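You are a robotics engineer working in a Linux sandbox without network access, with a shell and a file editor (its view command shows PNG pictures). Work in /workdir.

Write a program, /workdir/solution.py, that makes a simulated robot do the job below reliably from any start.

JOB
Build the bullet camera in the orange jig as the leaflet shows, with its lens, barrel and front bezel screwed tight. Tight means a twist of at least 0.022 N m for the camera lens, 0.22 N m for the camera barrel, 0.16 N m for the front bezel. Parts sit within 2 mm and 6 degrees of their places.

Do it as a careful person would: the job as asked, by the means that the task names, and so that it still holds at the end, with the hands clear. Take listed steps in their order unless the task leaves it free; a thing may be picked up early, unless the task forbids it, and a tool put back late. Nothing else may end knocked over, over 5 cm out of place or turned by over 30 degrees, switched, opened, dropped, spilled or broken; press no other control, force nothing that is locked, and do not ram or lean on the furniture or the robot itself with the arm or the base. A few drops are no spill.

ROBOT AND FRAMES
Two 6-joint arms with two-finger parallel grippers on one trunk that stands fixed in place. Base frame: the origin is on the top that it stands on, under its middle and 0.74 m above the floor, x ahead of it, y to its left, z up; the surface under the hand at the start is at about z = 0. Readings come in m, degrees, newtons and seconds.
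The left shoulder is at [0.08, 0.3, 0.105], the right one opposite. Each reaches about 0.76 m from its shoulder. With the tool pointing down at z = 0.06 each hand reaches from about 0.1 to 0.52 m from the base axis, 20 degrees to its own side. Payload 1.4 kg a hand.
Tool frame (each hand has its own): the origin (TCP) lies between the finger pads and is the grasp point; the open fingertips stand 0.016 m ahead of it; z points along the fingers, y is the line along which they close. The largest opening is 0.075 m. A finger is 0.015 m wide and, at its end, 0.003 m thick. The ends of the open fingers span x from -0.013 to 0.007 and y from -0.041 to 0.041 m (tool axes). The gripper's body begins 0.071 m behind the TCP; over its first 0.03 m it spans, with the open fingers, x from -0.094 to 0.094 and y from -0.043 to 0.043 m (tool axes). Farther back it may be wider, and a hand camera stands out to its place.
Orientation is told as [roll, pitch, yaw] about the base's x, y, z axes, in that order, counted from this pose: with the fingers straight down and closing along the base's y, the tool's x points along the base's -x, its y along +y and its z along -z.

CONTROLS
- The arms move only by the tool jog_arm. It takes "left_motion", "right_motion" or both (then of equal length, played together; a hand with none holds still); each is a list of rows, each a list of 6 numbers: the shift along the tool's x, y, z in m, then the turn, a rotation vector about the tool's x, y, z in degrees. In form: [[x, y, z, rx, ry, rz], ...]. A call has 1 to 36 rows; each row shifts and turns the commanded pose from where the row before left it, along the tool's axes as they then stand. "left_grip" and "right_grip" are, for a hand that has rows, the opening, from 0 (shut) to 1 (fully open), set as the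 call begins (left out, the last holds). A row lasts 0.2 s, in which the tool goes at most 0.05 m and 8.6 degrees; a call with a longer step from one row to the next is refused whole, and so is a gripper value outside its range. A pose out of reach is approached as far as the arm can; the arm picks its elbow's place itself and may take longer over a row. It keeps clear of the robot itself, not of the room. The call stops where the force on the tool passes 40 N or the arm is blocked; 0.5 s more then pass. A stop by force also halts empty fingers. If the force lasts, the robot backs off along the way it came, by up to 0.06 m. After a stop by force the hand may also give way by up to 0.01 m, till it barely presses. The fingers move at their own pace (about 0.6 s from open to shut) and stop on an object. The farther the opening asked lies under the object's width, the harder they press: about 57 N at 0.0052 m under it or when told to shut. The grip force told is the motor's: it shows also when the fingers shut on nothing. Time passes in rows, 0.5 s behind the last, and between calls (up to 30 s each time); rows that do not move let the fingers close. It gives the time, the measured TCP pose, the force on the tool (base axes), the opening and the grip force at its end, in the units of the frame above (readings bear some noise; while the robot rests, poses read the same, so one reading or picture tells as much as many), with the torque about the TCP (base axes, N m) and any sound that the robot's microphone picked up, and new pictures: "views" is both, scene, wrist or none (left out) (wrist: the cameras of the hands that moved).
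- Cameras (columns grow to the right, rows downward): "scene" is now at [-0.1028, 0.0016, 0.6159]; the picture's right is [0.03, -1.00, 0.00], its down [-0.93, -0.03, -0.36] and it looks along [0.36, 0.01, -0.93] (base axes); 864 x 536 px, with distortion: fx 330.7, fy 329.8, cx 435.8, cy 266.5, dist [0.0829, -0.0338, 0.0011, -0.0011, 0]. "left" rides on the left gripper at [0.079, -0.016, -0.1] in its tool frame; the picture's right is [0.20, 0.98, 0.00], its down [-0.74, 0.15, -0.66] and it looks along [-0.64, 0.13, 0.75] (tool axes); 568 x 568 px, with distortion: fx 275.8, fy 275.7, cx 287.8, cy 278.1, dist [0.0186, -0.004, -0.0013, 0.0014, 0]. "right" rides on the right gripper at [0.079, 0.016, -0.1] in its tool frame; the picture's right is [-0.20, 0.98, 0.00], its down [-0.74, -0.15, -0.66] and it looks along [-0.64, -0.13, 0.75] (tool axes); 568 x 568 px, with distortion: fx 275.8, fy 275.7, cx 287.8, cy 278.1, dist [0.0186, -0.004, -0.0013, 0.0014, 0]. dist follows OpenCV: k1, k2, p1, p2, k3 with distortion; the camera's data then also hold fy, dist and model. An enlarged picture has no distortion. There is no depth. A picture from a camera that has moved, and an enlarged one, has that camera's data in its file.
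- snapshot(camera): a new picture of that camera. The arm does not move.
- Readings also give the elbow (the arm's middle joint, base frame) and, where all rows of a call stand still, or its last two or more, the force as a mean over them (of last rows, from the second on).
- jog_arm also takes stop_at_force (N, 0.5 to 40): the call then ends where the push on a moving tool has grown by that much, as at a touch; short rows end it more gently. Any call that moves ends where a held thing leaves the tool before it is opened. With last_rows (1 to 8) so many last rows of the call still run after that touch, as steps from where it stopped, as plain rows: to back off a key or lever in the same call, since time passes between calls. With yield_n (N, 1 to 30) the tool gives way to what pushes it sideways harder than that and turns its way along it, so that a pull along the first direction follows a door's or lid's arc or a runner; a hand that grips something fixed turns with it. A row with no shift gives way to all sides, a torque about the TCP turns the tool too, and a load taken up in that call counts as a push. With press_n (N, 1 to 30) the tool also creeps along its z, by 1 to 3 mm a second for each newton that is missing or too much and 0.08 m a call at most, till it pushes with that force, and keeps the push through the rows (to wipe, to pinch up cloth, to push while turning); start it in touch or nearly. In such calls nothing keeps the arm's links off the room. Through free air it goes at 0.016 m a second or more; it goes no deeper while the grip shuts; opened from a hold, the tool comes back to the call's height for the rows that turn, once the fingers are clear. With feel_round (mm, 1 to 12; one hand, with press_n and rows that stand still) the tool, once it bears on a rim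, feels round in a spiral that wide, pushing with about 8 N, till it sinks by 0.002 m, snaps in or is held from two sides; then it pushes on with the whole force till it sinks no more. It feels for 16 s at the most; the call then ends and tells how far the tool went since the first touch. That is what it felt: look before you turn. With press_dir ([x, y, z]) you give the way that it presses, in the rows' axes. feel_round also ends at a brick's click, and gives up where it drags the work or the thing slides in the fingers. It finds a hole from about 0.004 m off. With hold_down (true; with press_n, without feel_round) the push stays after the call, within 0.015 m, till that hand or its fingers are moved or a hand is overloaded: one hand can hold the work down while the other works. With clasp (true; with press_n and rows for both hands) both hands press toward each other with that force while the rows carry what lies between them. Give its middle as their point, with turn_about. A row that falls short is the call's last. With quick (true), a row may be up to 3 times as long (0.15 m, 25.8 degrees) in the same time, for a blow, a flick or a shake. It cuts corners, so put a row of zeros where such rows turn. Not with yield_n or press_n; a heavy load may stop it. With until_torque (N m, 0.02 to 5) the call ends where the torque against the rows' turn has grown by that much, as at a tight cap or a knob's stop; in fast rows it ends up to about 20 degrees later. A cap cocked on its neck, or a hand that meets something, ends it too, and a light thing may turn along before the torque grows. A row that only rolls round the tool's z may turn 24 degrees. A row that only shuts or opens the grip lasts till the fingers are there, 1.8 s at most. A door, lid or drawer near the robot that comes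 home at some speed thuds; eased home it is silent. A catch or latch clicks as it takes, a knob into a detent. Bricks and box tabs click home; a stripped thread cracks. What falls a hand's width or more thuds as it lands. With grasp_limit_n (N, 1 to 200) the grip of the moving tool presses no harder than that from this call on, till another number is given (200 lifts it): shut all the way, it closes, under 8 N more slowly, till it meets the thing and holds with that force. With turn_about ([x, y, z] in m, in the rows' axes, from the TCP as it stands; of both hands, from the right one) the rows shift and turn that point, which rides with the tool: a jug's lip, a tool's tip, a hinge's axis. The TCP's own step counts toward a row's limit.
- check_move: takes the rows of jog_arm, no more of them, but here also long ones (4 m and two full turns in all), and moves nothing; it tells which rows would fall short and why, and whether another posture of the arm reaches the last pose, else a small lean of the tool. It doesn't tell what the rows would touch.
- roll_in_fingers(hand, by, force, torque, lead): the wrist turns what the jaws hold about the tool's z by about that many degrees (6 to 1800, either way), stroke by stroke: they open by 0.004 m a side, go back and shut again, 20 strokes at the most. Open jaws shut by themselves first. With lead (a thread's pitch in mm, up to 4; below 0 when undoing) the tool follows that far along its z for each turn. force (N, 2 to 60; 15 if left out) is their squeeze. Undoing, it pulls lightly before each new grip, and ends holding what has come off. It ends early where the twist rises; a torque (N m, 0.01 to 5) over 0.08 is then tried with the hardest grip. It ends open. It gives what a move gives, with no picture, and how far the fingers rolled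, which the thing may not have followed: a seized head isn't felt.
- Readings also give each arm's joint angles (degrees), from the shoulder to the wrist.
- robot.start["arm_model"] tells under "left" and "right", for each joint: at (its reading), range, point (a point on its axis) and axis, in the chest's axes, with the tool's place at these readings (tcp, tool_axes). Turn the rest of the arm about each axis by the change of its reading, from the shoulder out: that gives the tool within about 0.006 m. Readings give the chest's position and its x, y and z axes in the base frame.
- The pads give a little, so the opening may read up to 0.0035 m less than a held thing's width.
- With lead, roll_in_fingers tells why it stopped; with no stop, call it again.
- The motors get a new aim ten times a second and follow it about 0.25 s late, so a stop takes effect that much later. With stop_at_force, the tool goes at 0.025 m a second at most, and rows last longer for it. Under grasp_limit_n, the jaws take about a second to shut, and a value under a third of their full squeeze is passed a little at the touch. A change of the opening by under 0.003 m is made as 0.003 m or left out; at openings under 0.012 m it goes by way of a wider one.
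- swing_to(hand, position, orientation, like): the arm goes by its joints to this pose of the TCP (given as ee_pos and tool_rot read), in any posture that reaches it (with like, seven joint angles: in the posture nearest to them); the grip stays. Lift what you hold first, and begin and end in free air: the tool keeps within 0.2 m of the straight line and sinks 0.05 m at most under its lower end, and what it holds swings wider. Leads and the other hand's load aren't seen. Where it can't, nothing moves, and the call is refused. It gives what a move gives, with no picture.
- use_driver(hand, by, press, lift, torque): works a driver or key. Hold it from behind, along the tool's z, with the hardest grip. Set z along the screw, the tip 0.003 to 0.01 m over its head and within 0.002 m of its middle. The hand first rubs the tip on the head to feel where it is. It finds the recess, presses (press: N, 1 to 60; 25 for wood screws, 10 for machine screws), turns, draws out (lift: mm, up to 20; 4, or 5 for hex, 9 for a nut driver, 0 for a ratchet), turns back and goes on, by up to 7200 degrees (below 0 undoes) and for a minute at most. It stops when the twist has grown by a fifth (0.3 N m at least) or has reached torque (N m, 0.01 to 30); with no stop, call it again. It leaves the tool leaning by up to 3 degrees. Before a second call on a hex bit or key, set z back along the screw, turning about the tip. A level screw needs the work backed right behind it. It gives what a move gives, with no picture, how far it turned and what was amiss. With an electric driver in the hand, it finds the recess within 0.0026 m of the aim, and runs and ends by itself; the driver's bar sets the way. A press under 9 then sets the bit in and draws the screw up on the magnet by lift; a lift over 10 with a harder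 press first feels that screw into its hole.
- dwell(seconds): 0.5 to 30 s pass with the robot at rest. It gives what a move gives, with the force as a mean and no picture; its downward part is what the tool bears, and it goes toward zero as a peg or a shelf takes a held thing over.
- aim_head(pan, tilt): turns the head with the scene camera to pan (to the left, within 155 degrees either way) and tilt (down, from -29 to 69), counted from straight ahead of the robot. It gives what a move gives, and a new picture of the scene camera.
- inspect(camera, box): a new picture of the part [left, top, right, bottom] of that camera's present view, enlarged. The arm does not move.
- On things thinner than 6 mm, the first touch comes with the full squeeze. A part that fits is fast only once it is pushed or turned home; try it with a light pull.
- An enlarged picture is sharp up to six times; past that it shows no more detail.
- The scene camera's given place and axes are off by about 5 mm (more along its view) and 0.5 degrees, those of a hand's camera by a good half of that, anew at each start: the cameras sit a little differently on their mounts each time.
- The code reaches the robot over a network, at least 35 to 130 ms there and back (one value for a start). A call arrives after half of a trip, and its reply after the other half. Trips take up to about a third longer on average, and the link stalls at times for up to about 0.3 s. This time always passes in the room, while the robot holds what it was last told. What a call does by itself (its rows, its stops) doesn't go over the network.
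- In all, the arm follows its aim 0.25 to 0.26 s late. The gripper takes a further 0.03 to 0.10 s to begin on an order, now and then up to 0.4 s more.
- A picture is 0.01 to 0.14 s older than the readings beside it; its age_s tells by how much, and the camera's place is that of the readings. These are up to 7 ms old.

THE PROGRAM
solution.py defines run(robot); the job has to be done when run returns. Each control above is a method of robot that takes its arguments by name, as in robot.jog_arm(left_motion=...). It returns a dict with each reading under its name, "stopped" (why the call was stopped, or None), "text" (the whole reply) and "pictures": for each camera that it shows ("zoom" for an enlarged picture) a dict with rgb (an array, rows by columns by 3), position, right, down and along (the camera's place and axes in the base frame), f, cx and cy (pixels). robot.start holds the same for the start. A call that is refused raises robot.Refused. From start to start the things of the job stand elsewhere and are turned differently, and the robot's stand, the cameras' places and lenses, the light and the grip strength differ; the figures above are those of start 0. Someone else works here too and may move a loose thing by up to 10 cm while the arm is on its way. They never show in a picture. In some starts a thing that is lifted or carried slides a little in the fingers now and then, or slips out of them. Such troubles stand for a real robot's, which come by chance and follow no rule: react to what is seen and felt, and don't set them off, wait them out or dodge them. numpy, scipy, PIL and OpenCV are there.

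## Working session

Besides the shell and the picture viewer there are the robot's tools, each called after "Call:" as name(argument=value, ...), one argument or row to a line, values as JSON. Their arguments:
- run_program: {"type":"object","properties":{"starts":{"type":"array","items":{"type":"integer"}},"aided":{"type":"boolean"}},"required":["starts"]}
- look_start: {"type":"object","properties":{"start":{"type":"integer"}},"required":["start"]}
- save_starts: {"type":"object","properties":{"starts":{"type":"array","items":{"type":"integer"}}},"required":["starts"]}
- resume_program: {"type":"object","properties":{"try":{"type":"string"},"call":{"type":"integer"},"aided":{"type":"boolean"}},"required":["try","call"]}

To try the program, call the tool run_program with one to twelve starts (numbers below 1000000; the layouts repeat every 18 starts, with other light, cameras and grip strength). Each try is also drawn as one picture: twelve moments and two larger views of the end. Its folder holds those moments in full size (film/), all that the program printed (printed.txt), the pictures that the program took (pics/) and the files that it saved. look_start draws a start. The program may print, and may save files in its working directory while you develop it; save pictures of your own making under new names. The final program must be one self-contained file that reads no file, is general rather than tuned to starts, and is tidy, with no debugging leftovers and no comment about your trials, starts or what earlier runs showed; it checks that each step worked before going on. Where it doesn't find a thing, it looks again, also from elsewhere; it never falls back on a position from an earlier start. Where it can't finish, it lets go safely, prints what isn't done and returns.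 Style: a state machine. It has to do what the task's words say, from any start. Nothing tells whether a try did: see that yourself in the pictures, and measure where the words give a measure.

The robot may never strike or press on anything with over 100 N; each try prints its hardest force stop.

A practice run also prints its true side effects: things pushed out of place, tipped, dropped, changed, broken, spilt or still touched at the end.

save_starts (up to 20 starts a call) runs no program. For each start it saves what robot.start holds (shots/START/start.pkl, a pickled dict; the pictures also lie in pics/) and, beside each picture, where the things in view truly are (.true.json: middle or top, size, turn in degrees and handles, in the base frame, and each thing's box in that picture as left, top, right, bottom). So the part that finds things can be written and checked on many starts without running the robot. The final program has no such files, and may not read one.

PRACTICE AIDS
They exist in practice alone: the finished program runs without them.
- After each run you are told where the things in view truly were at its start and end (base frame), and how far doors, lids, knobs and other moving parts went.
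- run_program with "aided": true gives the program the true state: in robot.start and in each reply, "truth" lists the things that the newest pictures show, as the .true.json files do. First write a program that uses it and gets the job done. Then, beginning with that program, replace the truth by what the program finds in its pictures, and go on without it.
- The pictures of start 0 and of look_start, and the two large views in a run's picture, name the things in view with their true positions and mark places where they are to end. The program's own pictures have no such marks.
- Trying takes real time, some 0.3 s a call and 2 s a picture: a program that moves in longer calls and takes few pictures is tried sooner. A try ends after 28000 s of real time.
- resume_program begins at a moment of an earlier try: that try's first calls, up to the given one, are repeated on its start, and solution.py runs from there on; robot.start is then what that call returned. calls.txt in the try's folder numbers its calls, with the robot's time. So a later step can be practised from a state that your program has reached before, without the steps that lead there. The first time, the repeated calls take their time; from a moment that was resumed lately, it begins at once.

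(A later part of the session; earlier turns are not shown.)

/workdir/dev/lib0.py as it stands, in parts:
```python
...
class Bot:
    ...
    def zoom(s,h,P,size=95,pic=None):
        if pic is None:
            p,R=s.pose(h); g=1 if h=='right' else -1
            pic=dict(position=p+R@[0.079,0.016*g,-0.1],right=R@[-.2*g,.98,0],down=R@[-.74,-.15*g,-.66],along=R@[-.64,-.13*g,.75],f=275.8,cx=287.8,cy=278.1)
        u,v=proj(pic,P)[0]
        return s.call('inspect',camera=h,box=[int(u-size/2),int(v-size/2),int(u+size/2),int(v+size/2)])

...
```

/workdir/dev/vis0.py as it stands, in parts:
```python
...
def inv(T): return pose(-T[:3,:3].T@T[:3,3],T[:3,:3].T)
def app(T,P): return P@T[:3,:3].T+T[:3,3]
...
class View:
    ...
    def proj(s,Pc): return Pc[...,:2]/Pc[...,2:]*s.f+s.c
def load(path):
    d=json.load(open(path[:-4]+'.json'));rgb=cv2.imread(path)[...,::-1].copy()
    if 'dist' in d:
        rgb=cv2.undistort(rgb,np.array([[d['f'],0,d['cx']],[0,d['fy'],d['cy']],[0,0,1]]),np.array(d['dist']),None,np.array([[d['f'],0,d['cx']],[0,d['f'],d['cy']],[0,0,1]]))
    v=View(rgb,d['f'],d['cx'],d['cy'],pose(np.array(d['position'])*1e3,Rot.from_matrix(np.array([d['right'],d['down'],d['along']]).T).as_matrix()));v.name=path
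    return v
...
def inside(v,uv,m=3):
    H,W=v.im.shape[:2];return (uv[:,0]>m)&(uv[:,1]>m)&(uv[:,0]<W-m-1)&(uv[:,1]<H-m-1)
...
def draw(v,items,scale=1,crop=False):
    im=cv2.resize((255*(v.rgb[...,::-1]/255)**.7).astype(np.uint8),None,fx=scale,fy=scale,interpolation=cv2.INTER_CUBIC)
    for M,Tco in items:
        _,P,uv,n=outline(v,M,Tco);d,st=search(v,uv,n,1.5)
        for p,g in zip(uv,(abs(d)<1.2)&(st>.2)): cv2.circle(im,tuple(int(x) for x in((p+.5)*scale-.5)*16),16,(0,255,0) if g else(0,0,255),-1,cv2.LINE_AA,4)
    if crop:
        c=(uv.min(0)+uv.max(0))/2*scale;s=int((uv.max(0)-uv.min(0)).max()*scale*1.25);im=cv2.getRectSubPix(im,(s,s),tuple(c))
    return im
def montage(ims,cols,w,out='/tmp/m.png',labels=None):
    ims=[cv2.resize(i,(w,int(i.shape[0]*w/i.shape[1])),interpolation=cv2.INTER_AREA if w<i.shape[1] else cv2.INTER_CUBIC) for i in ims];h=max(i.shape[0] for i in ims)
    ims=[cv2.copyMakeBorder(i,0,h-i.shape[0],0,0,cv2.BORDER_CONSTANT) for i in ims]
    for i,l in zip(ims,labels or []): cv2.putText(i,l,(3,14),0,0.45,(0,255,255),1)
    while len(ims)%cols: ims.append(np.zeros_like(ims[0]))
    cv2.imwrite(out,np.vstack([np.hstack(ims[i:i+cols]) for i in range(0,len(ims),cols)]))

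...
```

View /tmp/m.png

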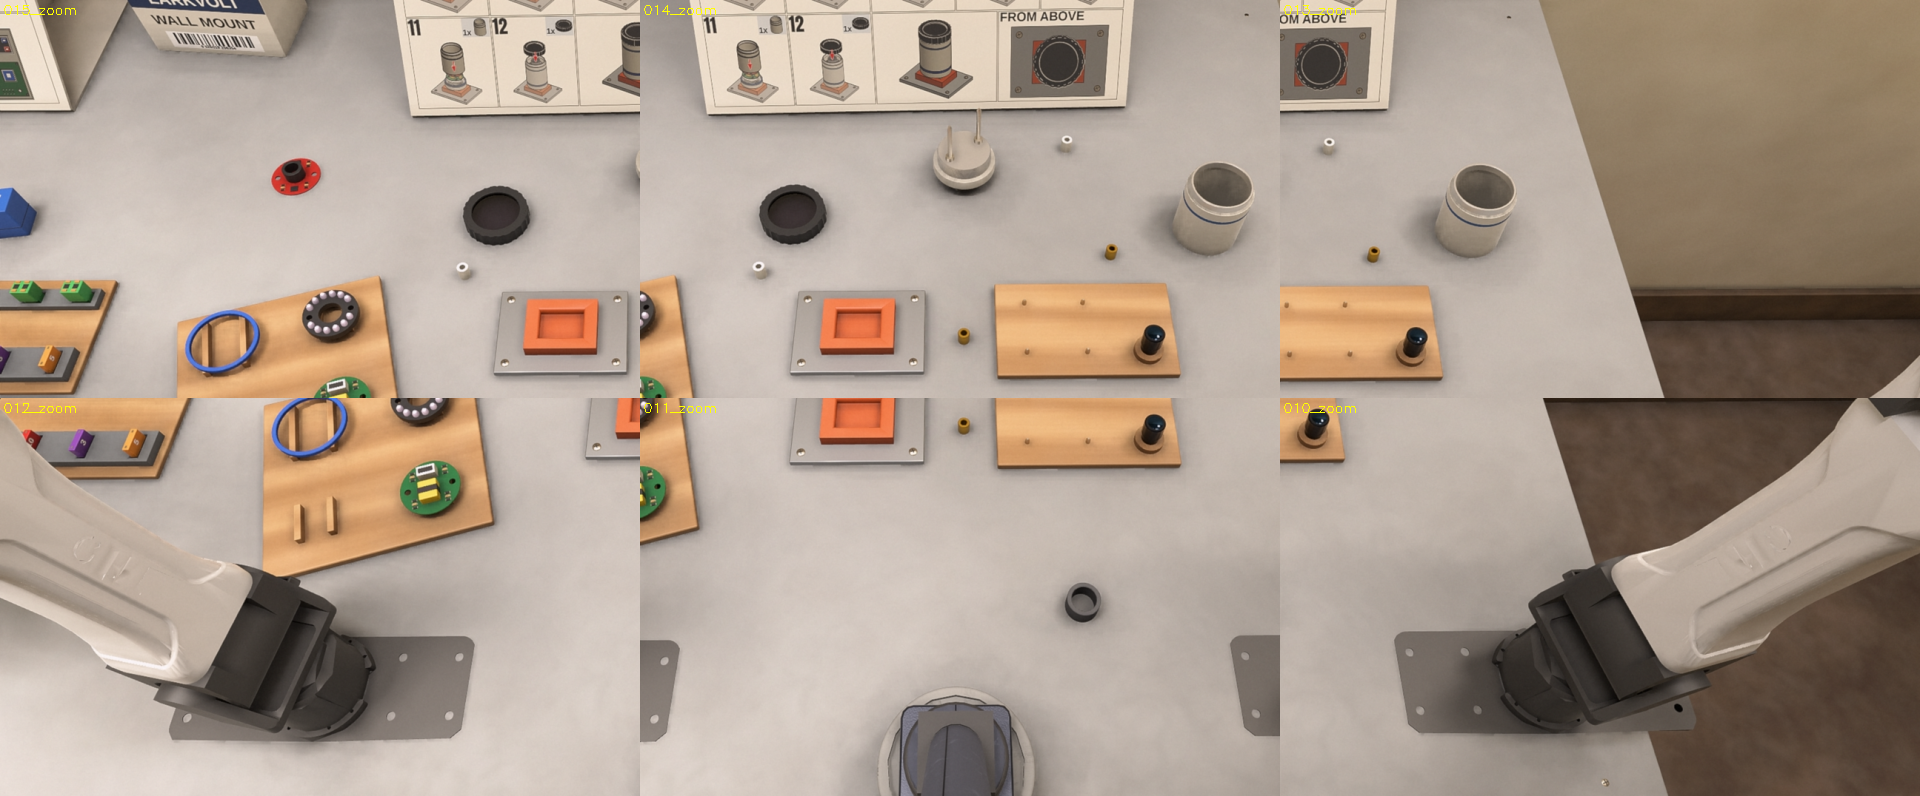

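Call:
run_program(
  starts=[12,13,14,15,16,17],
  aided=true,
)

```text
start 12: the program ran to its end; ended at 18 s after 13 calls; force stops 0; side effects: none; picture: runs/011_start12/film.png
truly, at the start (base frame, m): tail cap middle [0.371, -0.224, 0.039], turned -65.0 degrees; sealing ring middle [0.398, 0.278, 0.018], turned -109.0 degrees; power board middle [0.29, 0.221, 0.021], turned -109.0 degrees; sensor board middle [0.427, 0.073, 0.021], turned 75.0 degrees; diode ring middle [0.369, 0.194, 0.019], turned -109.0 degrees; lens hood middle [0.402, -0.012, 0.009], turned -19.0 degrees; brass spacer middle [0.452, -0.202, 0.006], turned 0.0 degrees; nylon spacer middle [0.479, 0.087, 0.007], turned -33.0 degrees; brass spacer middle [0.105, 0.032, 0.006], turned 148.0 degrees; nylon spacer middle [0.37, -0.05, 0.007], turned 24.0 degrees; camera lens middle [0.243, -0.187, 0.024], turned 94.0 degrees; camera barrel middle [0.433, -0.109, 0.033], turned -156.0 degrees; front bezel middle [0.412, 0.09, 0.007], turned 108.0 degrees; ribbed parts board middle [0.344, 0.25, 0.008], turned -109.0 degrees; output plug middle [0.31, 0.442, 0.019], turned -90.0 degrees; peg board middle [0.263, -0.135, 0.008], turned -86.0 degrees
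truly, at the end (base frame, m): tail cap middle [0.371, -0.224, 0.039], turned -65.0 degrees; sealing ring middle [0.398, 0.278, 0.018], turned -109.0 degrees; power board middle [0.29, 0.221, 0.021], turned -109.0 degrees; sensor board middle [0.427, 0.073, 0.021], turned 75.0 degrees; diode ring middle [0.369, 0.194, 0.019], turned -109.0 degrees; lens hood middle [0.402, -0.012, 0.009], turned -19.0 degrees; brass spacer middle [0.452, -0.202, 0.006], turned 0.0 degrees; nylon spacer middle [0.479, 0.087, 0.007], turned -33.0 degrees; brass spacer middle [0.105, 0.032, 0.006], turned 148.0 degrees; nylon spacer middle [0.37, -0.05, 0.007], turned 24.0 degrees; camera lens middle [0.243, -0.187, 0.024], turned 94.0 degrees; camera barrel middle [0.433, -0.109, 0.033], turned -156.0 degrees; front bezel middle [0.412, 0.09, 0.007], turned 108.0 degrees; red fuse middle [0.246, 0.526, 0.017], turned -90.0 degrees; pink fuse middle [0.246, 0.568, 0.017], turned -90.0 degrees; purple fuse middle [0.246, 0.484, 0.017], turned -90.0 degrees

start 13: the program ran to its end; ended at 19 s after 13 calls; force stops 0; side effects: none; picture: runs/011_start13/film.png
truly, at the start (base frame, m): tail cap middle [0.172, 0.071, 0.039], turned 177.0 degrees; sealing ring middle [0.41, 0.233, 0.018], turned -91.0 degrees; power board middle [0.324, 0.147, 0.021], turned -91.0 degrees; sensor board middle [0.393, 0.059, 0.007], turned 98.0 degrees; diode ring middle [0.408, 0.145, 0.019], turned -91.0 degrees; lens hood middle [0.342, -0.01, 0.009], turned -118.0 degrees; brass spacer middle [0.55, -0.307, 0.006], turned -164.0 degrees; nylon spacer middle [0.4, -0.167, 0.007], turned 18.0 degrees; brass spacer middle [0.366, -0.142, 0.006], turned -79.0 degrees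; nylon spacer middle [0.338, 0.065, 0.007], turned 17.0 degrees; camera lens middle [0.187, -0.189, 0.011], turned -170.0 degrees; camera barrel middle [0.415, -0.309, 0.033], turned 107.0 degrees; front bezel middle [0.318, -0.211, 0.007], turned -70.0 degrees; ribbed parts board middle [0.367, 0.19, 0.008], turned -91.0 degrees; output plug middle [0.31, 0.392, 0.019], turned -90.0 degrees; output plug middle [0.31, 0.434, 0.019], turned -90.0 degrees
truly, at the end (base frame, m): tail cap middle [0.172, 0.071, 0.039], turned 177.0 degrees; sealing ring middle [0.41, 0.233, 0.018], turned -91.0 degrees; power board middle [0.324, 0.147, 0.021], turned -91.0 degrees; sensor board middle [0.393, 0.059, 0.007], turned 98.0 degrees; diode ring middle [0.408, 0.145, 0.019], turned -91.0 degrees; lens hood middle [0.342, -0.01, 0.009], turned -118.0 degrees; brass spacer middle [0.55, -0.307, 0.006], turned -164.0 degrees; nylon spacer middle [0.4, -0.167, 0.007], turned 18.0 degrees; brass spacer middle [0.366, -0.142, 0.006], turned -79.0 degrees; nylon spacer middle [0.338, 0.065, 0.007], turned 17.0 degrees; camera lens middle [0.187, -0.189, 0.011], turned -170.0 degrees; camera barrel middle [0.415, -0.309, 0.033], turned 107.0 degrees; front bezel middle [0.318, -0.211, 0.007], turned -70.0 degrees; pink fuse middle [0.246, 0.518, 0.017], turned -90.0 degrees; red fuse middle [0.246, 0.476, 0.017], turned -90.0 degrees; purple fuse middle [0.246, 0.434, 0.017], turned -90.0 degrees

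start 14: the program ran to its end; ended at 18 s after 13 calls; force stops 0; side effects: none; picture: runs/011_start14/film.png
truly, at the start (base frame, m): tail cap middle [0.444, 0.141, 0.039], turned -126.0 degrees; sealing ring middle [0.278, 0.172, 0.018], turned -78.0 degrees; power board middle [0.214, 0.068, 0.021], turned -78.0 degrees; sensor board middle [0.308, 0.228, 0.013], turned -162.0 degrees; diode ring middle [0.297, 0.086, 0.019], turned -78.0 degrees; lens hood middle [0.194, -0.083, 0.009], turned -85.0 degrees; brass spacer middle [0.51, -0.244, 0.006], turned 45.0 degrees; nylon spacer middle [0.317, -0.101, 0.013], turned 118.0 degrees; brass spacer middle [0.131, -0.116, 0.006], turned -45.0 degrees; nylon spacer middle [0.252, -0.027, 0.013], turned 137.0 degrees; camera lens middle [0.378, -0.342, 0.015], turned -13.0 degrees; camera barrel middle [0.469, -0.317, 0.033], turned 114.0 degrees; front bezel middle [0.403, -0.202, 0.007], turned -132.0 degrees; output plug middle [0.31, 0.342, 0.019], turned -90.0 degrees; output plug middle [0.31, 0.384, 0.019], turned -90.0 degrees; peg board middle [0.278, -0.26, 0.008], turned -90.0 degrees
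truly, at the end (base frame, m): tail cap middle [0.444, 0.141, 0.039], turned -126.0 degrees; sealing ring middle [0.278, 0.172, 0.018], turned -78.0 degrees; power board middle [0.214, 0.068, 0.021], turned -78.0 degrees; sensor board middle [0.308, 0.228, 0.013], turned -162.0 degrees; diode ring middle [0.297, 0.086, 0.019], turned -78.0 degrees; lens hood middle [0.194, -0.083, 0.009], turned -85.0 degrees; brass spacer middle [0.51, -0.244, 0.006], turned 45.0 degrees; nylon spacer middle [0.317, -0.101, 0.013], turned 118.0 degrees; brass spacer middle [0.131, -0.116, 0.006], turned -45.0 degrees; nylon spacer middle [0.252, -0.027, 0.013], turned 137.0 degrees; camera lens middle [0.378, -0.342, 0.015], turned -13.0 degrees; camera barrel middle [0.469, -0.317, 0.033], turned 114.0 degrees; front bezel middle [0.403, -0.202, 0.007], turned -132.0 degrees; pink fuse middle [0.246, 0.468, 0.017], turned -90.0 degrees; red fuse middle [0.246, 0.426, 0.017], turned -90.0 degrees; purple fuse middle [0.246, 0.384, 0.017], turned -90.0 degrees

start 15: the program ran to its end; ended at 18 s after 13 calls; force stops 0; side effects: none; picture: runs/011_start15/film.png
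truly, at the start (base frame, m): tail cap middle [0.462, -0.149, 0.039], turned 127.0 degrees; sealing ring middle [0.356, 0.188, 0.018], turned -104.0 degrees; power board middle [0.253, 0.124, 0.021], turned -104.0 degrees; sensor board middle [0.299, 0.012, 0.007], turned 10.0 degrees; diode ring middle [0.335, 0.103, 0.019], turned -104.0 degrees; lens hood middle [0.323, -0.114, 0.013], turned 77.0 degrees; brass spacer middle [0.292, -0.358, 0.006], turned -112.0 degrees; nylon spacer middle [0.359, -0.279, 0.007], turned -50.0 degrees; brass spacer middle [0.181, -0.238, 0.014], turned 143.0 degrees; nylon spacer middle [0.191, -0.132, 0.007], turned -69.0 degrees; camera lens middle [0.373, -0.223, 0.015], turned 17.0 degrees; camera barrel middle [0.458, -0.318, 0.033], turned 87.0 degrees; front bezel middle [0.431, -0.027, 0.007], turned -117.0 degrees; output plug middle [0.31, 0.342, 0.019], turned -90.0 degrees; output plug middle [0.31, 0.384, 0.019], turned -90.0 degrees; blue relay middle [0.398, 0.44, 0.018], turned -82.0 degrees
truly, at the end (base frame, m): tail cap middle [0.462, -0.149, 0.039], turned 127.0 degrees; sealing ring middle [0.356, 0.188, 0.018], turned -104.0 degrees; power board middle [0.253, 0.124, 0.021], turned -104.0 degrees; sensor board middle [0.299, 0.012, 0.007], turned 10.0 degrees; diode ring middle [0.335, 0.103, 0.019], turned -104.0 degrees; lens hood middle [0.323, -0.114, 0.013], turned 77.0 degrees; brass spacer middle [0.292, -0.358, 0.006], turned -112.0 degrees; nylon spacer middle [0.359, -0.279, 0.007], turned -50.0 degrees; brass spacer middle [0.181, -0.238, 0.014], turned 143.0 degrees; nylon spacer middle [0.191, -0.132, 0.007], turned -69.0 degrees; camera lens middle [0.373, -0.223, 0.015], turned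 17.0 degrees; camera barrel middle [0.458, -0.318, 0.033], turned 87.0 degrees; front bezel middle [0.431, -0.027, 0.007], turned -117.0 degrees; pink fuse middle [0.246, 0.468, 0.017], turned -90.0 degrees; red fuse middle [0.246, 0.426, 0.017], turned -90.0 degrees; purple fuse middle [0.246, 0.384, 0.017], turned -90.0 degrees

start 16: the program ran to its end; ended at 19 s after 13 calls; force stops 0; side effects: none; picture: runs/011_start16/film.png
truly, at the start (base frame, m): tail cap middle [0.161, 0.076, 0.039], turned 9.0 degrees; sealing ring middle [0.445, 0.334, 0.018], turned -87.0 degrees; power board middle [0.366, 0.241, 0.021], turned -87.0 degrees; sensor board middle [0.323, 0.153, 0.01], turned 79.0 degrees; diode ring middle [0.45, 0.246, 0.019], turned -87.0 degrees; lens hood middle [0.19, -0.162, 0.009], turned 8.0 degrees; brass spacer middle [0.194, 0.018, 0.006], turned -179.0 degrees; nylon spacer middle [0.325, -0.252, 0.007], turned 104.0 degrees; brass spacer middle [0.076, 0.08, 0.006], turned -24.0 degrees; nylon spacer middle [0.356, -0.24, 0.007], turned 135.0 degrees; camera lens middle [0.329, -0.126, 0.023], turned -113.0 degrees; camera barrel middle [0.422, -0.22, 0.033], turned -129.0 degrees; front bezel middle [0.421, 0.131, 0.007], turned -154.0 degrees; ribbed parts board middle [0.406, 0.287, 0.008], turned -87.0 degrees; output plug middle [0.31, 0.492, 0.019], turned -90.0 degrees; peg board middle [0.36, -0.064, 0.008], turned -105.0 degrees
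truly, at the end (base frame, m): tail cap middle [0.161, 0.076, 0.039], turned 9.0 degrees; sealing ring middle [0.445, 0.334, 0.018], turned -87.0 degrees; power board middle [0.366, 0.241, 0.021], turned -87.0 degrees; sensor board middle [0.323, 0.153, 0.01], turned 79.0 degrees; diode ring middle [0.45, 0.246, 0.019], turned -87.0 degrees; lens hood middle [0.19, -0.162, 0.009], turned 8.0 degrees; brass spacer middle [0.194, 0.018, 0.006], turned -179.0 degrees; nylon spacer middle [0.325, -0.252, 0.007], turned 104.0 degrees; brass spacer middle [0.076, 0.08, 0.006], turned -24.0 degrees; nylon spacer middle [0.356, -0.24, 0.007], turned 135.0 degrees; camera lens middle [0.329, -0.126, 0.023], turned -113.0 degrees; camera barrel middle [0.422, -0.22, 0.033], turned -129.0 degrees; front bezel middle [0.421, 0.131, 0.007], turned -154.0 degrees; purple fuse middle [0.246, 0.534, 0.017], turned -90.0 degrees; red fuse middle [0.246, 0.576, 0.017], turned -90.0 degrees; orange fuse middle [0.246, 0.492, 0.017], turned -90.0 degrees

start 17: the program ran to its end; ended at 18 s after 13 calls; force stops 0; side effects: none; picture: runs/011_start17/film.png
truly, at the start (base frame, m): tail cap middle [0.313, -0.38, 0.039], turned 88.0 degrees; sealing ring middle [0.374, 0.245, 0.018], turned -101.0 degrees; power board middle [0.275, 0.174, 0.021], turned -101.0 degrees; sensor board middle [0.22, -0.039, 0.01], turned -25.0 degrees; diode ring middle [0.358, 0.158, 0.019], turned -101.0 degrees; lens hood middle [0.151, -0.043, 0.009], turned -99.0 degrees; brass spacer middle [0.449, -0.227, 0.006], turned -1.0 degrees; nylon spacer middle [0.285, -0.185, 0.015], turned -34.0 degrees; brass spacer middle [0.309, -0.062, 0.012], turned -18.0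 degrees; nylon spacer middle [0.044, -0.146, 0.007], turned -174.0 degrees; camera lens middle [0.294, -0.227, 0.024], turned 91.0 degrees; camera barrel middle [0.419, -0.29, 0.033], turned 66.0 degrees; front bezel middle [0.411, -0.022, 0.007], turned 137.0 degrees; output plug middle [0.31, 0.392, 0.019], turned -90.0 degrees; ribbed parts board middle [0.324, 0.21, 0.008], turned -101.0 degrees; peg board middle [0.316, -0.177, 0.008], turned -89.0 degrees
truly, at the end (base frame, m): tail cap middle [0.313, -0.38, 0.039], turned 88.0 degrees; sealing ring middle [0.374, 0.245, 0.018], turned -101.0 degrees; power board middle [0.275, 0.174, 0.021], turned -101.0 degrees; sensor board middle [0.22, -0.039, 0.01], turned -25.0 degrees; diode ring middle [0.358, 0.158, 0.019], turned -101.0 degrees; lens hood middle [0.151, -0.043, 0.009], turned -99.0 degrees; brass spacer middle [0.449, -0.227, 0.006], turned -1.0 degrees; nylon spacer middle [0.285, -0.185, 0.015], turned -34.0 degrees; brass spacer middle [0.309, -0.062, 0.012], turned -18.0 degrees; nylon spacer middle [0.044, -0.146, 0.007], turned -174.0 degrees; camera lens middle [0.294, -0.227, 0.024], turned 91.0 degrees; camera barrel middle [0.419, -0.29, 0.033], turned 66.0 degrees; front bezel middle [0.411, -0.022, 0.007], turned 137.0 degrees; pink fuse middle [0.246, 0.518, 0.017], turned -90.0 degrees; red fuse middle [0.246, 0.476, 0.017], turned -90.0 degrees; purple fuse middle [0.246, 0.434, 0.017], turned -90.0 degrees
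```

```bash
cd /workdir && python3 -c "
import json
d=json.load(open('shots/0/pics/000_scene.true.json'))
print([k for k in d if k!='things'],{k:d[k] for k in d if k!='things'})
for t in d['things']: print(t)
"
```

```text
['time_s'] {'time_s': 0.0}
{'name': 'tail cap', 'centre': [0.056, -0.112, 0.039], 'size': [0.058, 0.058, 0.077], 'yaw': -115.0, 'tilt': 0, 'foot_top_z': [0.0, 0.077], 'box': [484, 291, 516, 322]}
{'name': 'sealing ring', 'centre': [0.245, 0.192, 0.018], 'size': [0.058, 0.058, 0.004], 'yaw': -73.0, 'tilt': 0, 'foot_top_z': [0.016, 0.02], 'box': [333, 201, 362, 226]}
{'name': 'power board', 'centre': [0.19, 0.084, 0.021], 'size': [0.046, 0.046, 0.011], 'yaw': -73.0, 'tilt': 0, 'foot_top_z': [0.016, 0.027], 'box': [387, 229, 410, 250]}
{'name': 'sensor board', 'centre': [0.108, 0.179, 0.012], 'size': [0.046, 0.046, 0.014], 'yaw': -83.0, 'tilt': 13, 'foot_top_z': [-0.001, 0.025], 'box': [335, 266, 359, 290]}
{'name': 'diode ring', 'centre': [0.27, 0.108, 0.019], 'size': [0.046, 0.046, 0.006], 'yaw': -73.0, 'tilt': 0, 'foot_top_z': [0.016, 0.022], 'box': [379, 193, 400, 214]}
{'name': 'lens hood', 'centre': [0.152, -0.049, 0.009], 'size': [0.025, 0.025, 0.017], 'yaw': 90.0, 'tilt': 0, 'foot_top_z': [0.0, 0.017], 'box': [458, 252, 471, 267]}
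{'name': 'brass spacer', 'centre': [0.139, -0.129, 0.006], 'size': [0.01, 0.01, 0.012], 'yaw': 50.0, 'tilt': 0, 'foot_top_z': [0.0, 0.012], 'box': [502, 263, 508, 271]}
{'name': 'nylon spacer', 'centre': [0.434, -0.064, 0.007], 'size': [0.01, 0.01, 0.014], 'yaw': 65.0, 'tilt': 0, 'foot_top_z': [0.0, 0.014], 'box': [468, 142, 473, 150]}
{'name': 'brass spacer', 'centre': [0.164, -0.238, 0.006], 'size': [0.01, 0.01, 0.012], 'yaw': 5.0, 'tilt': 0, 'foot_top_z': [0.0, 0.012], 'box': [557, 253, 564, 260]}
{'name': 'nylon spacer', 'centre': [0.302, -0.019, 0.007], 'size': [0.01, 0.01, 0.014], 'yaw': 174.0, 'tilt': 0, 'foot_top_z': [0.0, 0.014], 'box': [448, 192, 453, 199]}
{'name': 'camera lens', 'centre': [0.299, -0.363, 0.008], 'size': [0.017, 0.017, 0.03], 'yaw': -97.0, 'tilt': 90, 'foot_top_z': [-0.004, 0.02], 'box': [609, 190, 619, 205]}
{'name': 'camera barrel', 'centre': [0.378, -0.411, 0.033], 'size': [0.058, 0.058, 0.065], 'yaw': 67.0, 'tilt': 0, 'foot_top_z': [0.0, 0.065], 'box': [615, 139, 661, 182]}
{'name': 'front bezel', 'centre': [0.376, -0.181, 0.007], 'size': [0.06, 0.06, 0.014], 'yaw': 25.0, 'tilt': 0, 'foot_top_z': [0.0, 0.014], 'box': [509, 155, 538, 181]}
{'name': 'blue relay', 'centre': [0.348, 0.39, 0.018], 'size': [0.028, 0.028, 0.036], 'yaw': -82.0, 'tilt': 0, 'foot_top_z': [0.0, 0.036], 'box': [248, 157, 270, 180]}
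{'name': 'output plug', 'centre': [0.26, 0.292, 0.019], 'size': [0.016, 0.012, 0.023], 'yaw': -90.0, 'tilt': 0, 'foot_top_z': [0.007, 0.03], 'box': [292, 200, 304, 210]}
{'name': 'output plug', 'centre': [0.26, 0.334, 0.019], 'size': [0.016, 0.012, 0.023], 'yaw': -90.0, 'tilt': 0, 'foot_top_z': [0.007, 0.03], 'box': [271, 199, 284, 209]}
```

```bash
cd /workdir && rm -f /tmp/m.png; for k in 12 13 14 15 16 17; do ln -sfn 011_start$k runs/010_start$k; done; cat > t.py <<'E'
import sys; sys.path.insert(0,'dev')
from vis0 import *
ims=[]
for k in range(18):
    fs=sorted(glob.glob(f'runs/010_start{k}/pics/*zoom.png'))[-6:]
    xs,ys=np.meshgrid(np.arange(640,-40,-1.),np.arange(560,-560,-1.),indexing='ij');P=np.stack([xs,ys,0*xs],-1)
    out=np.zeros(xs.shape+(3,),np.uint8)
    for f in fs:
        v=load(f);uv=v.proj(app(inv(v.T),P)).astype(np.float32);im=cv2.remap(v.rgb,uv[...,0],uv[...,1],1);m=inside(v,uv.reshape(-1,2)).reshape(xs.shape);out[m]=im[m]
    ims.append(out[...,::-1])
montage(ims,4,490,labels=[str(k) for k in range(18)])
E
python3 t.py
```

```text
(no output)
```

View /tmp/m.png

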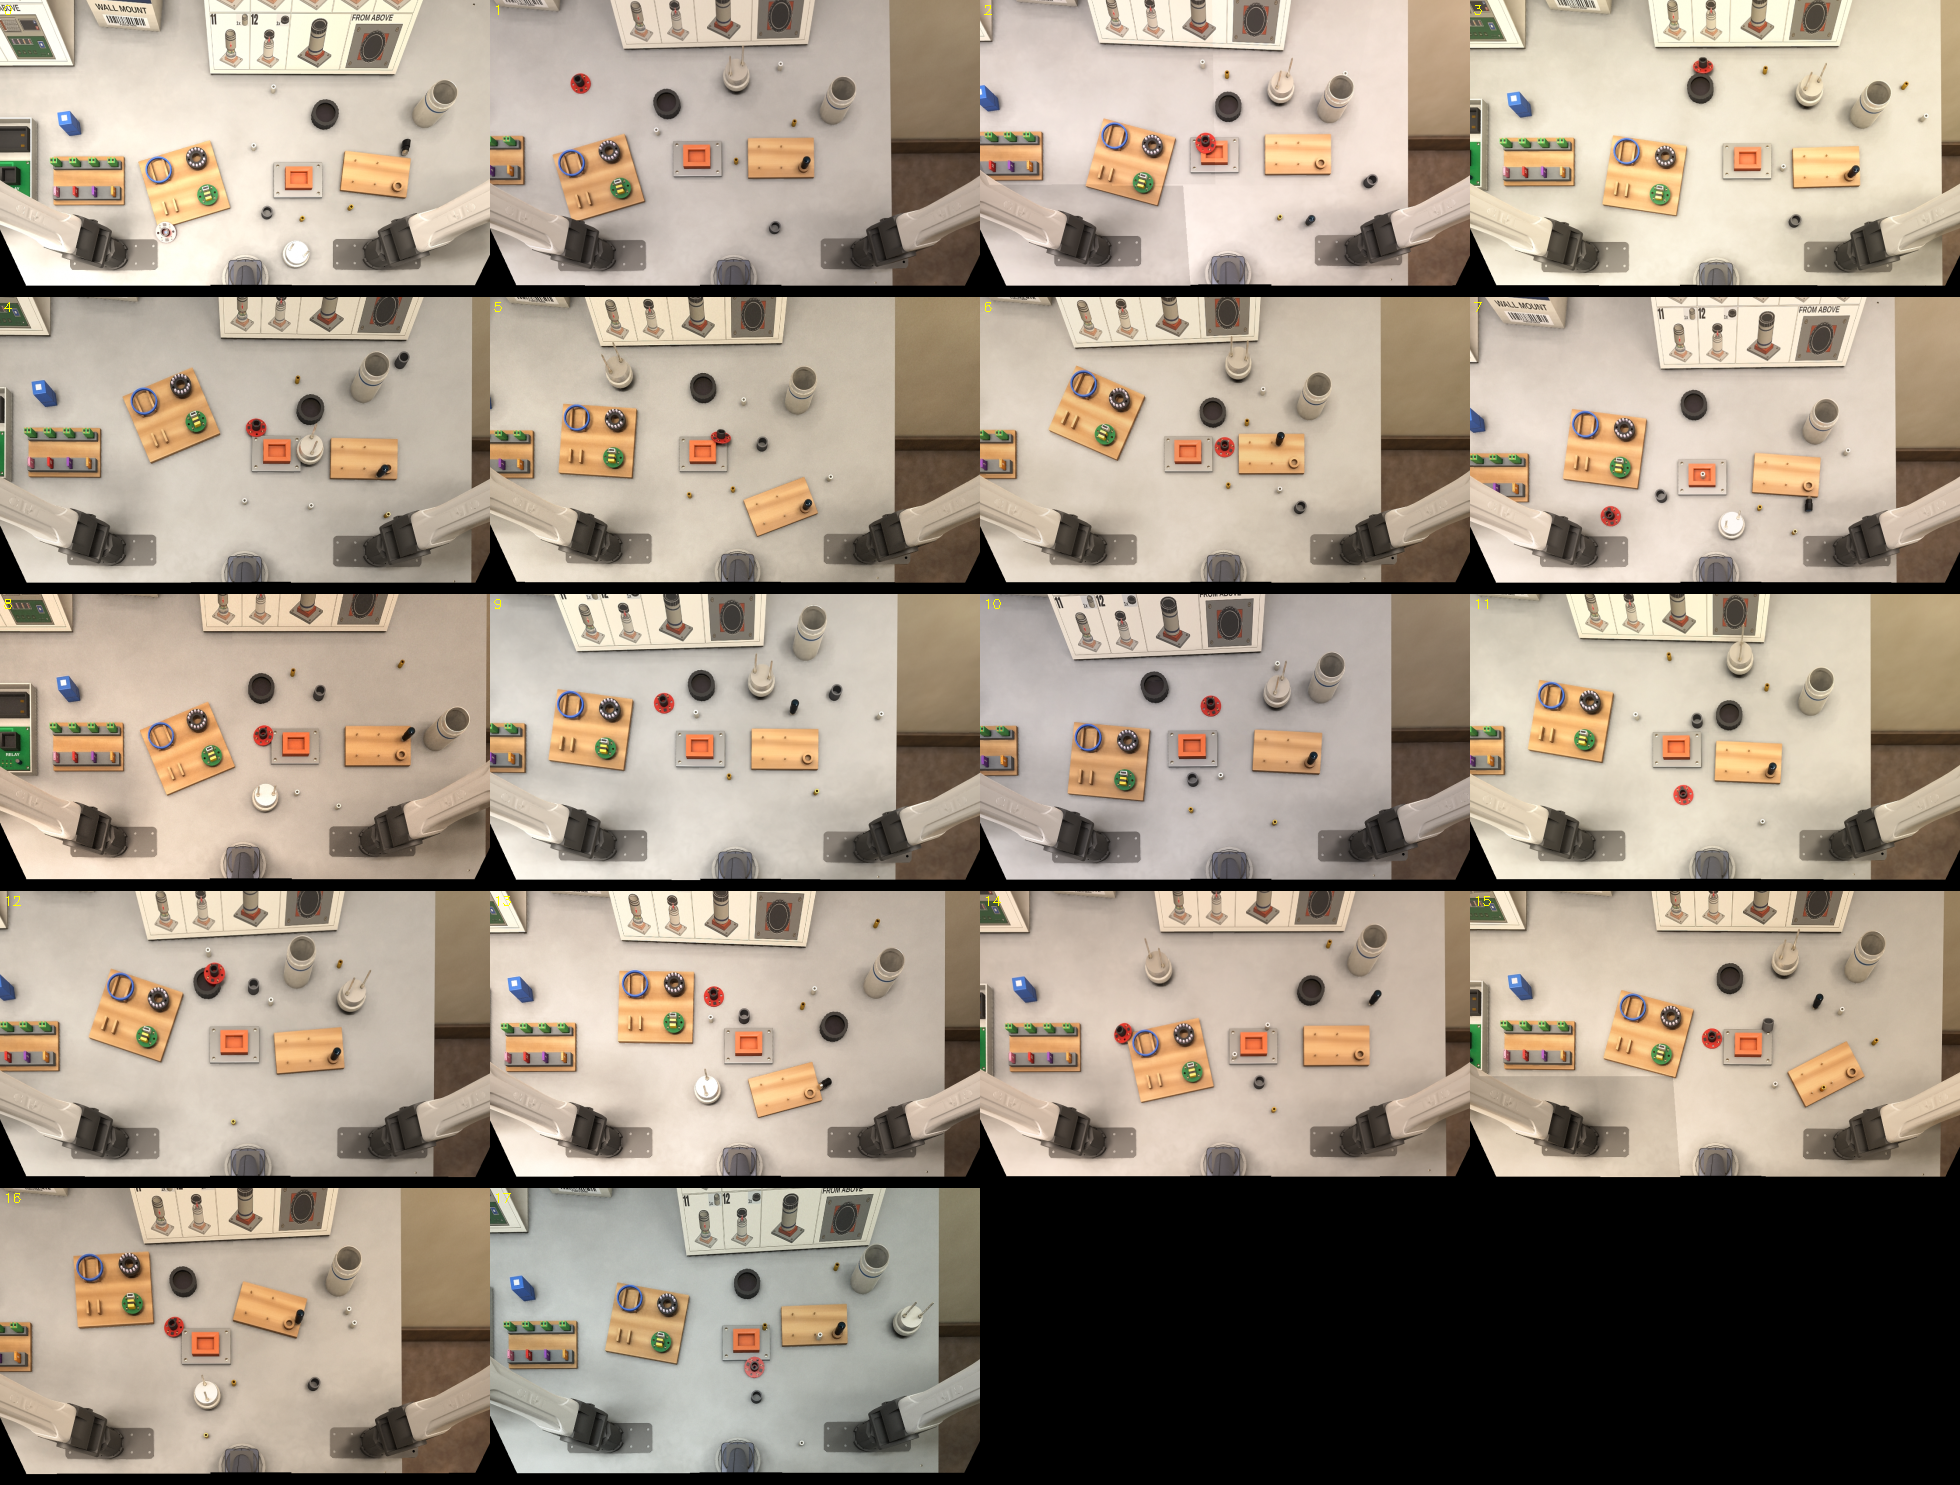

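```bash
cd /workdir && rm -f /tmp/m.png; cat > t.py <<'E'
import sys; sys.path.insert(0,'dev')
from vis0 import *
ims=[]
for k,i in((10,0),(10,1),(3,1)):
    v=load(sorted(glob.glob(f'runs/010_start{k}/pics/*zoom.png'))[i]);ims.append(draw(v,[]))
f5=sorted(glob.glob('runs/005_start10/pics/*zoom.png'));f4=sorted(glob.glob('runs/004_start10/pics/*zoom.png'))
for f in(f4[7],f5[22],f5[17]): ims.append(draw(load(f),[]))
montage(ims,3,568)
E
python3 t.py; cat dev/ba3.py
```

```text
from dims import *
import lib0
np.set_printoptions(precision=2,suppress=True,linewidth=200)
out,Ws=pickle.load(open('dev/ba1.pkl','rb'));st=pickle.load(open('shots/10/start.pkl','rb'))
u=np.array([1,1,1,1/57.3,1/57.3,1/57.3])
for h in('left','right'):
    K=lib0.Kin(st,h);D=[o for o in out if o['h']==h and len(o['found'])>=3]
    E=tw(np.mean([lg(inv(pose(np.array(o['last'][h+'_ee_pos'])*1e3,lib0.rpy2R(o['last'][h+'_tool_rot'])))@o['Cr']) for o in D],0))
    for o in D:
        T=o['Cr']@inv(E);l=o['last'];o['q']=K.ik(T[:3,3]/1e3,T[:3,:3],lib0.qof(l,h));p,R,J,ax,pt=K.fk(o['q'],True)
        o['tau']=J.T@np.r_[l[h+'_ft_force'],l[h+'_wrist_torque']]
        ms=[(1,1.47,(pt[1]+pt[2])/2),(2,.98,(pt[2]+pt[3])/2),(3,.47,(pt[3]+pt[4])/2),(4,.4,pt[5]),(5,.7,p-R[:,2]*.09-R[:,0]*.03)]
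        o['g']=np.array([sum(m*9.81*np.cross(c-pt[j],[0,0,-1])@ax[j] for k,m,c in ms if k>=j) for j in range(6)])
    def pred(x,o):
        dq=o['q']-K.q0
        p,R=K.fk(o['q']+np.radians(x[:6]+x[18:24]*o['g']+x[24:30]*np.sign(o['tau'])+x[30:36]*np.sin(dq)+x[36:42]*(np.cos(dq)-1)))
        return tw(x[12:18]*u)@pose(p*1e3,R)@E@tw(x[6:12]*u)
    for name,on in(("base",[1,1,1,0,0,0,0]),("sag",[1,1,1,1,0,0,0]),("sin",[1,1,1,0,0,1,1]),("sag+bl",[1,1,1,1,1,0,0]),("all",[1,1,1,1,1,1,1])):
        sd=np.r_[np.r_[[3]*6,2,2,4,.4,.4,.4,30,30,30,3,3,3,[1]*24]*(np.repeat(on,6)+1e-5),[.4,.4,3]*14]
        def res(x):
            y=x*sd;W=[pose(y[42+3*i:][:3])@Ws[i] for i in range(14)];o_=[x]
            for o in D:
                C=inv(pred(y,o))
                if 'S' not in o: o['S']=[whiten(dict(T=T,H=H),10) for i,T,H,s in o['found']]
                for (i,T,H,s),S in zip(o['found'],o['S']):
                    d=inv(T)@C@W[i];o_.append(S@np.r_[d[:3,3],cv2.Rodrigues(d[:3,:3])[0].ravel()])
            return np.concatenate(o_)
        s=least_squares(res,np.zeros(len(sd)),loss='soft_l1',f_scale=1.5,max_nfev=25);x=s.x*sd
        print(h,name,'cost %.0f'%s.cost,len(s.fun),'\n   ',*[x[6*i:6*i+6] for i in range(7) if on[i]])
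    print('dz',x[44::3])
    W=[pose(x[42+3*i:][:3])@Ws[i] for i in range(14)];es=[]
    for o in D:
        C=pred(x,o);c=pose([0,-40,190])
        rs=lambda y:np.concatenate([S@lg(inv(T)@inv(C@c@tw(y*u)@inv(c))@W[i]) for (i,T,H,s),S in zip(o['found'],o['S'])])
        es.append(least_squares(rs,np.zeros(6),loss='cauchy').x)
    print('rms',np.sqrt(np.mean(np.square(es),0)))
```

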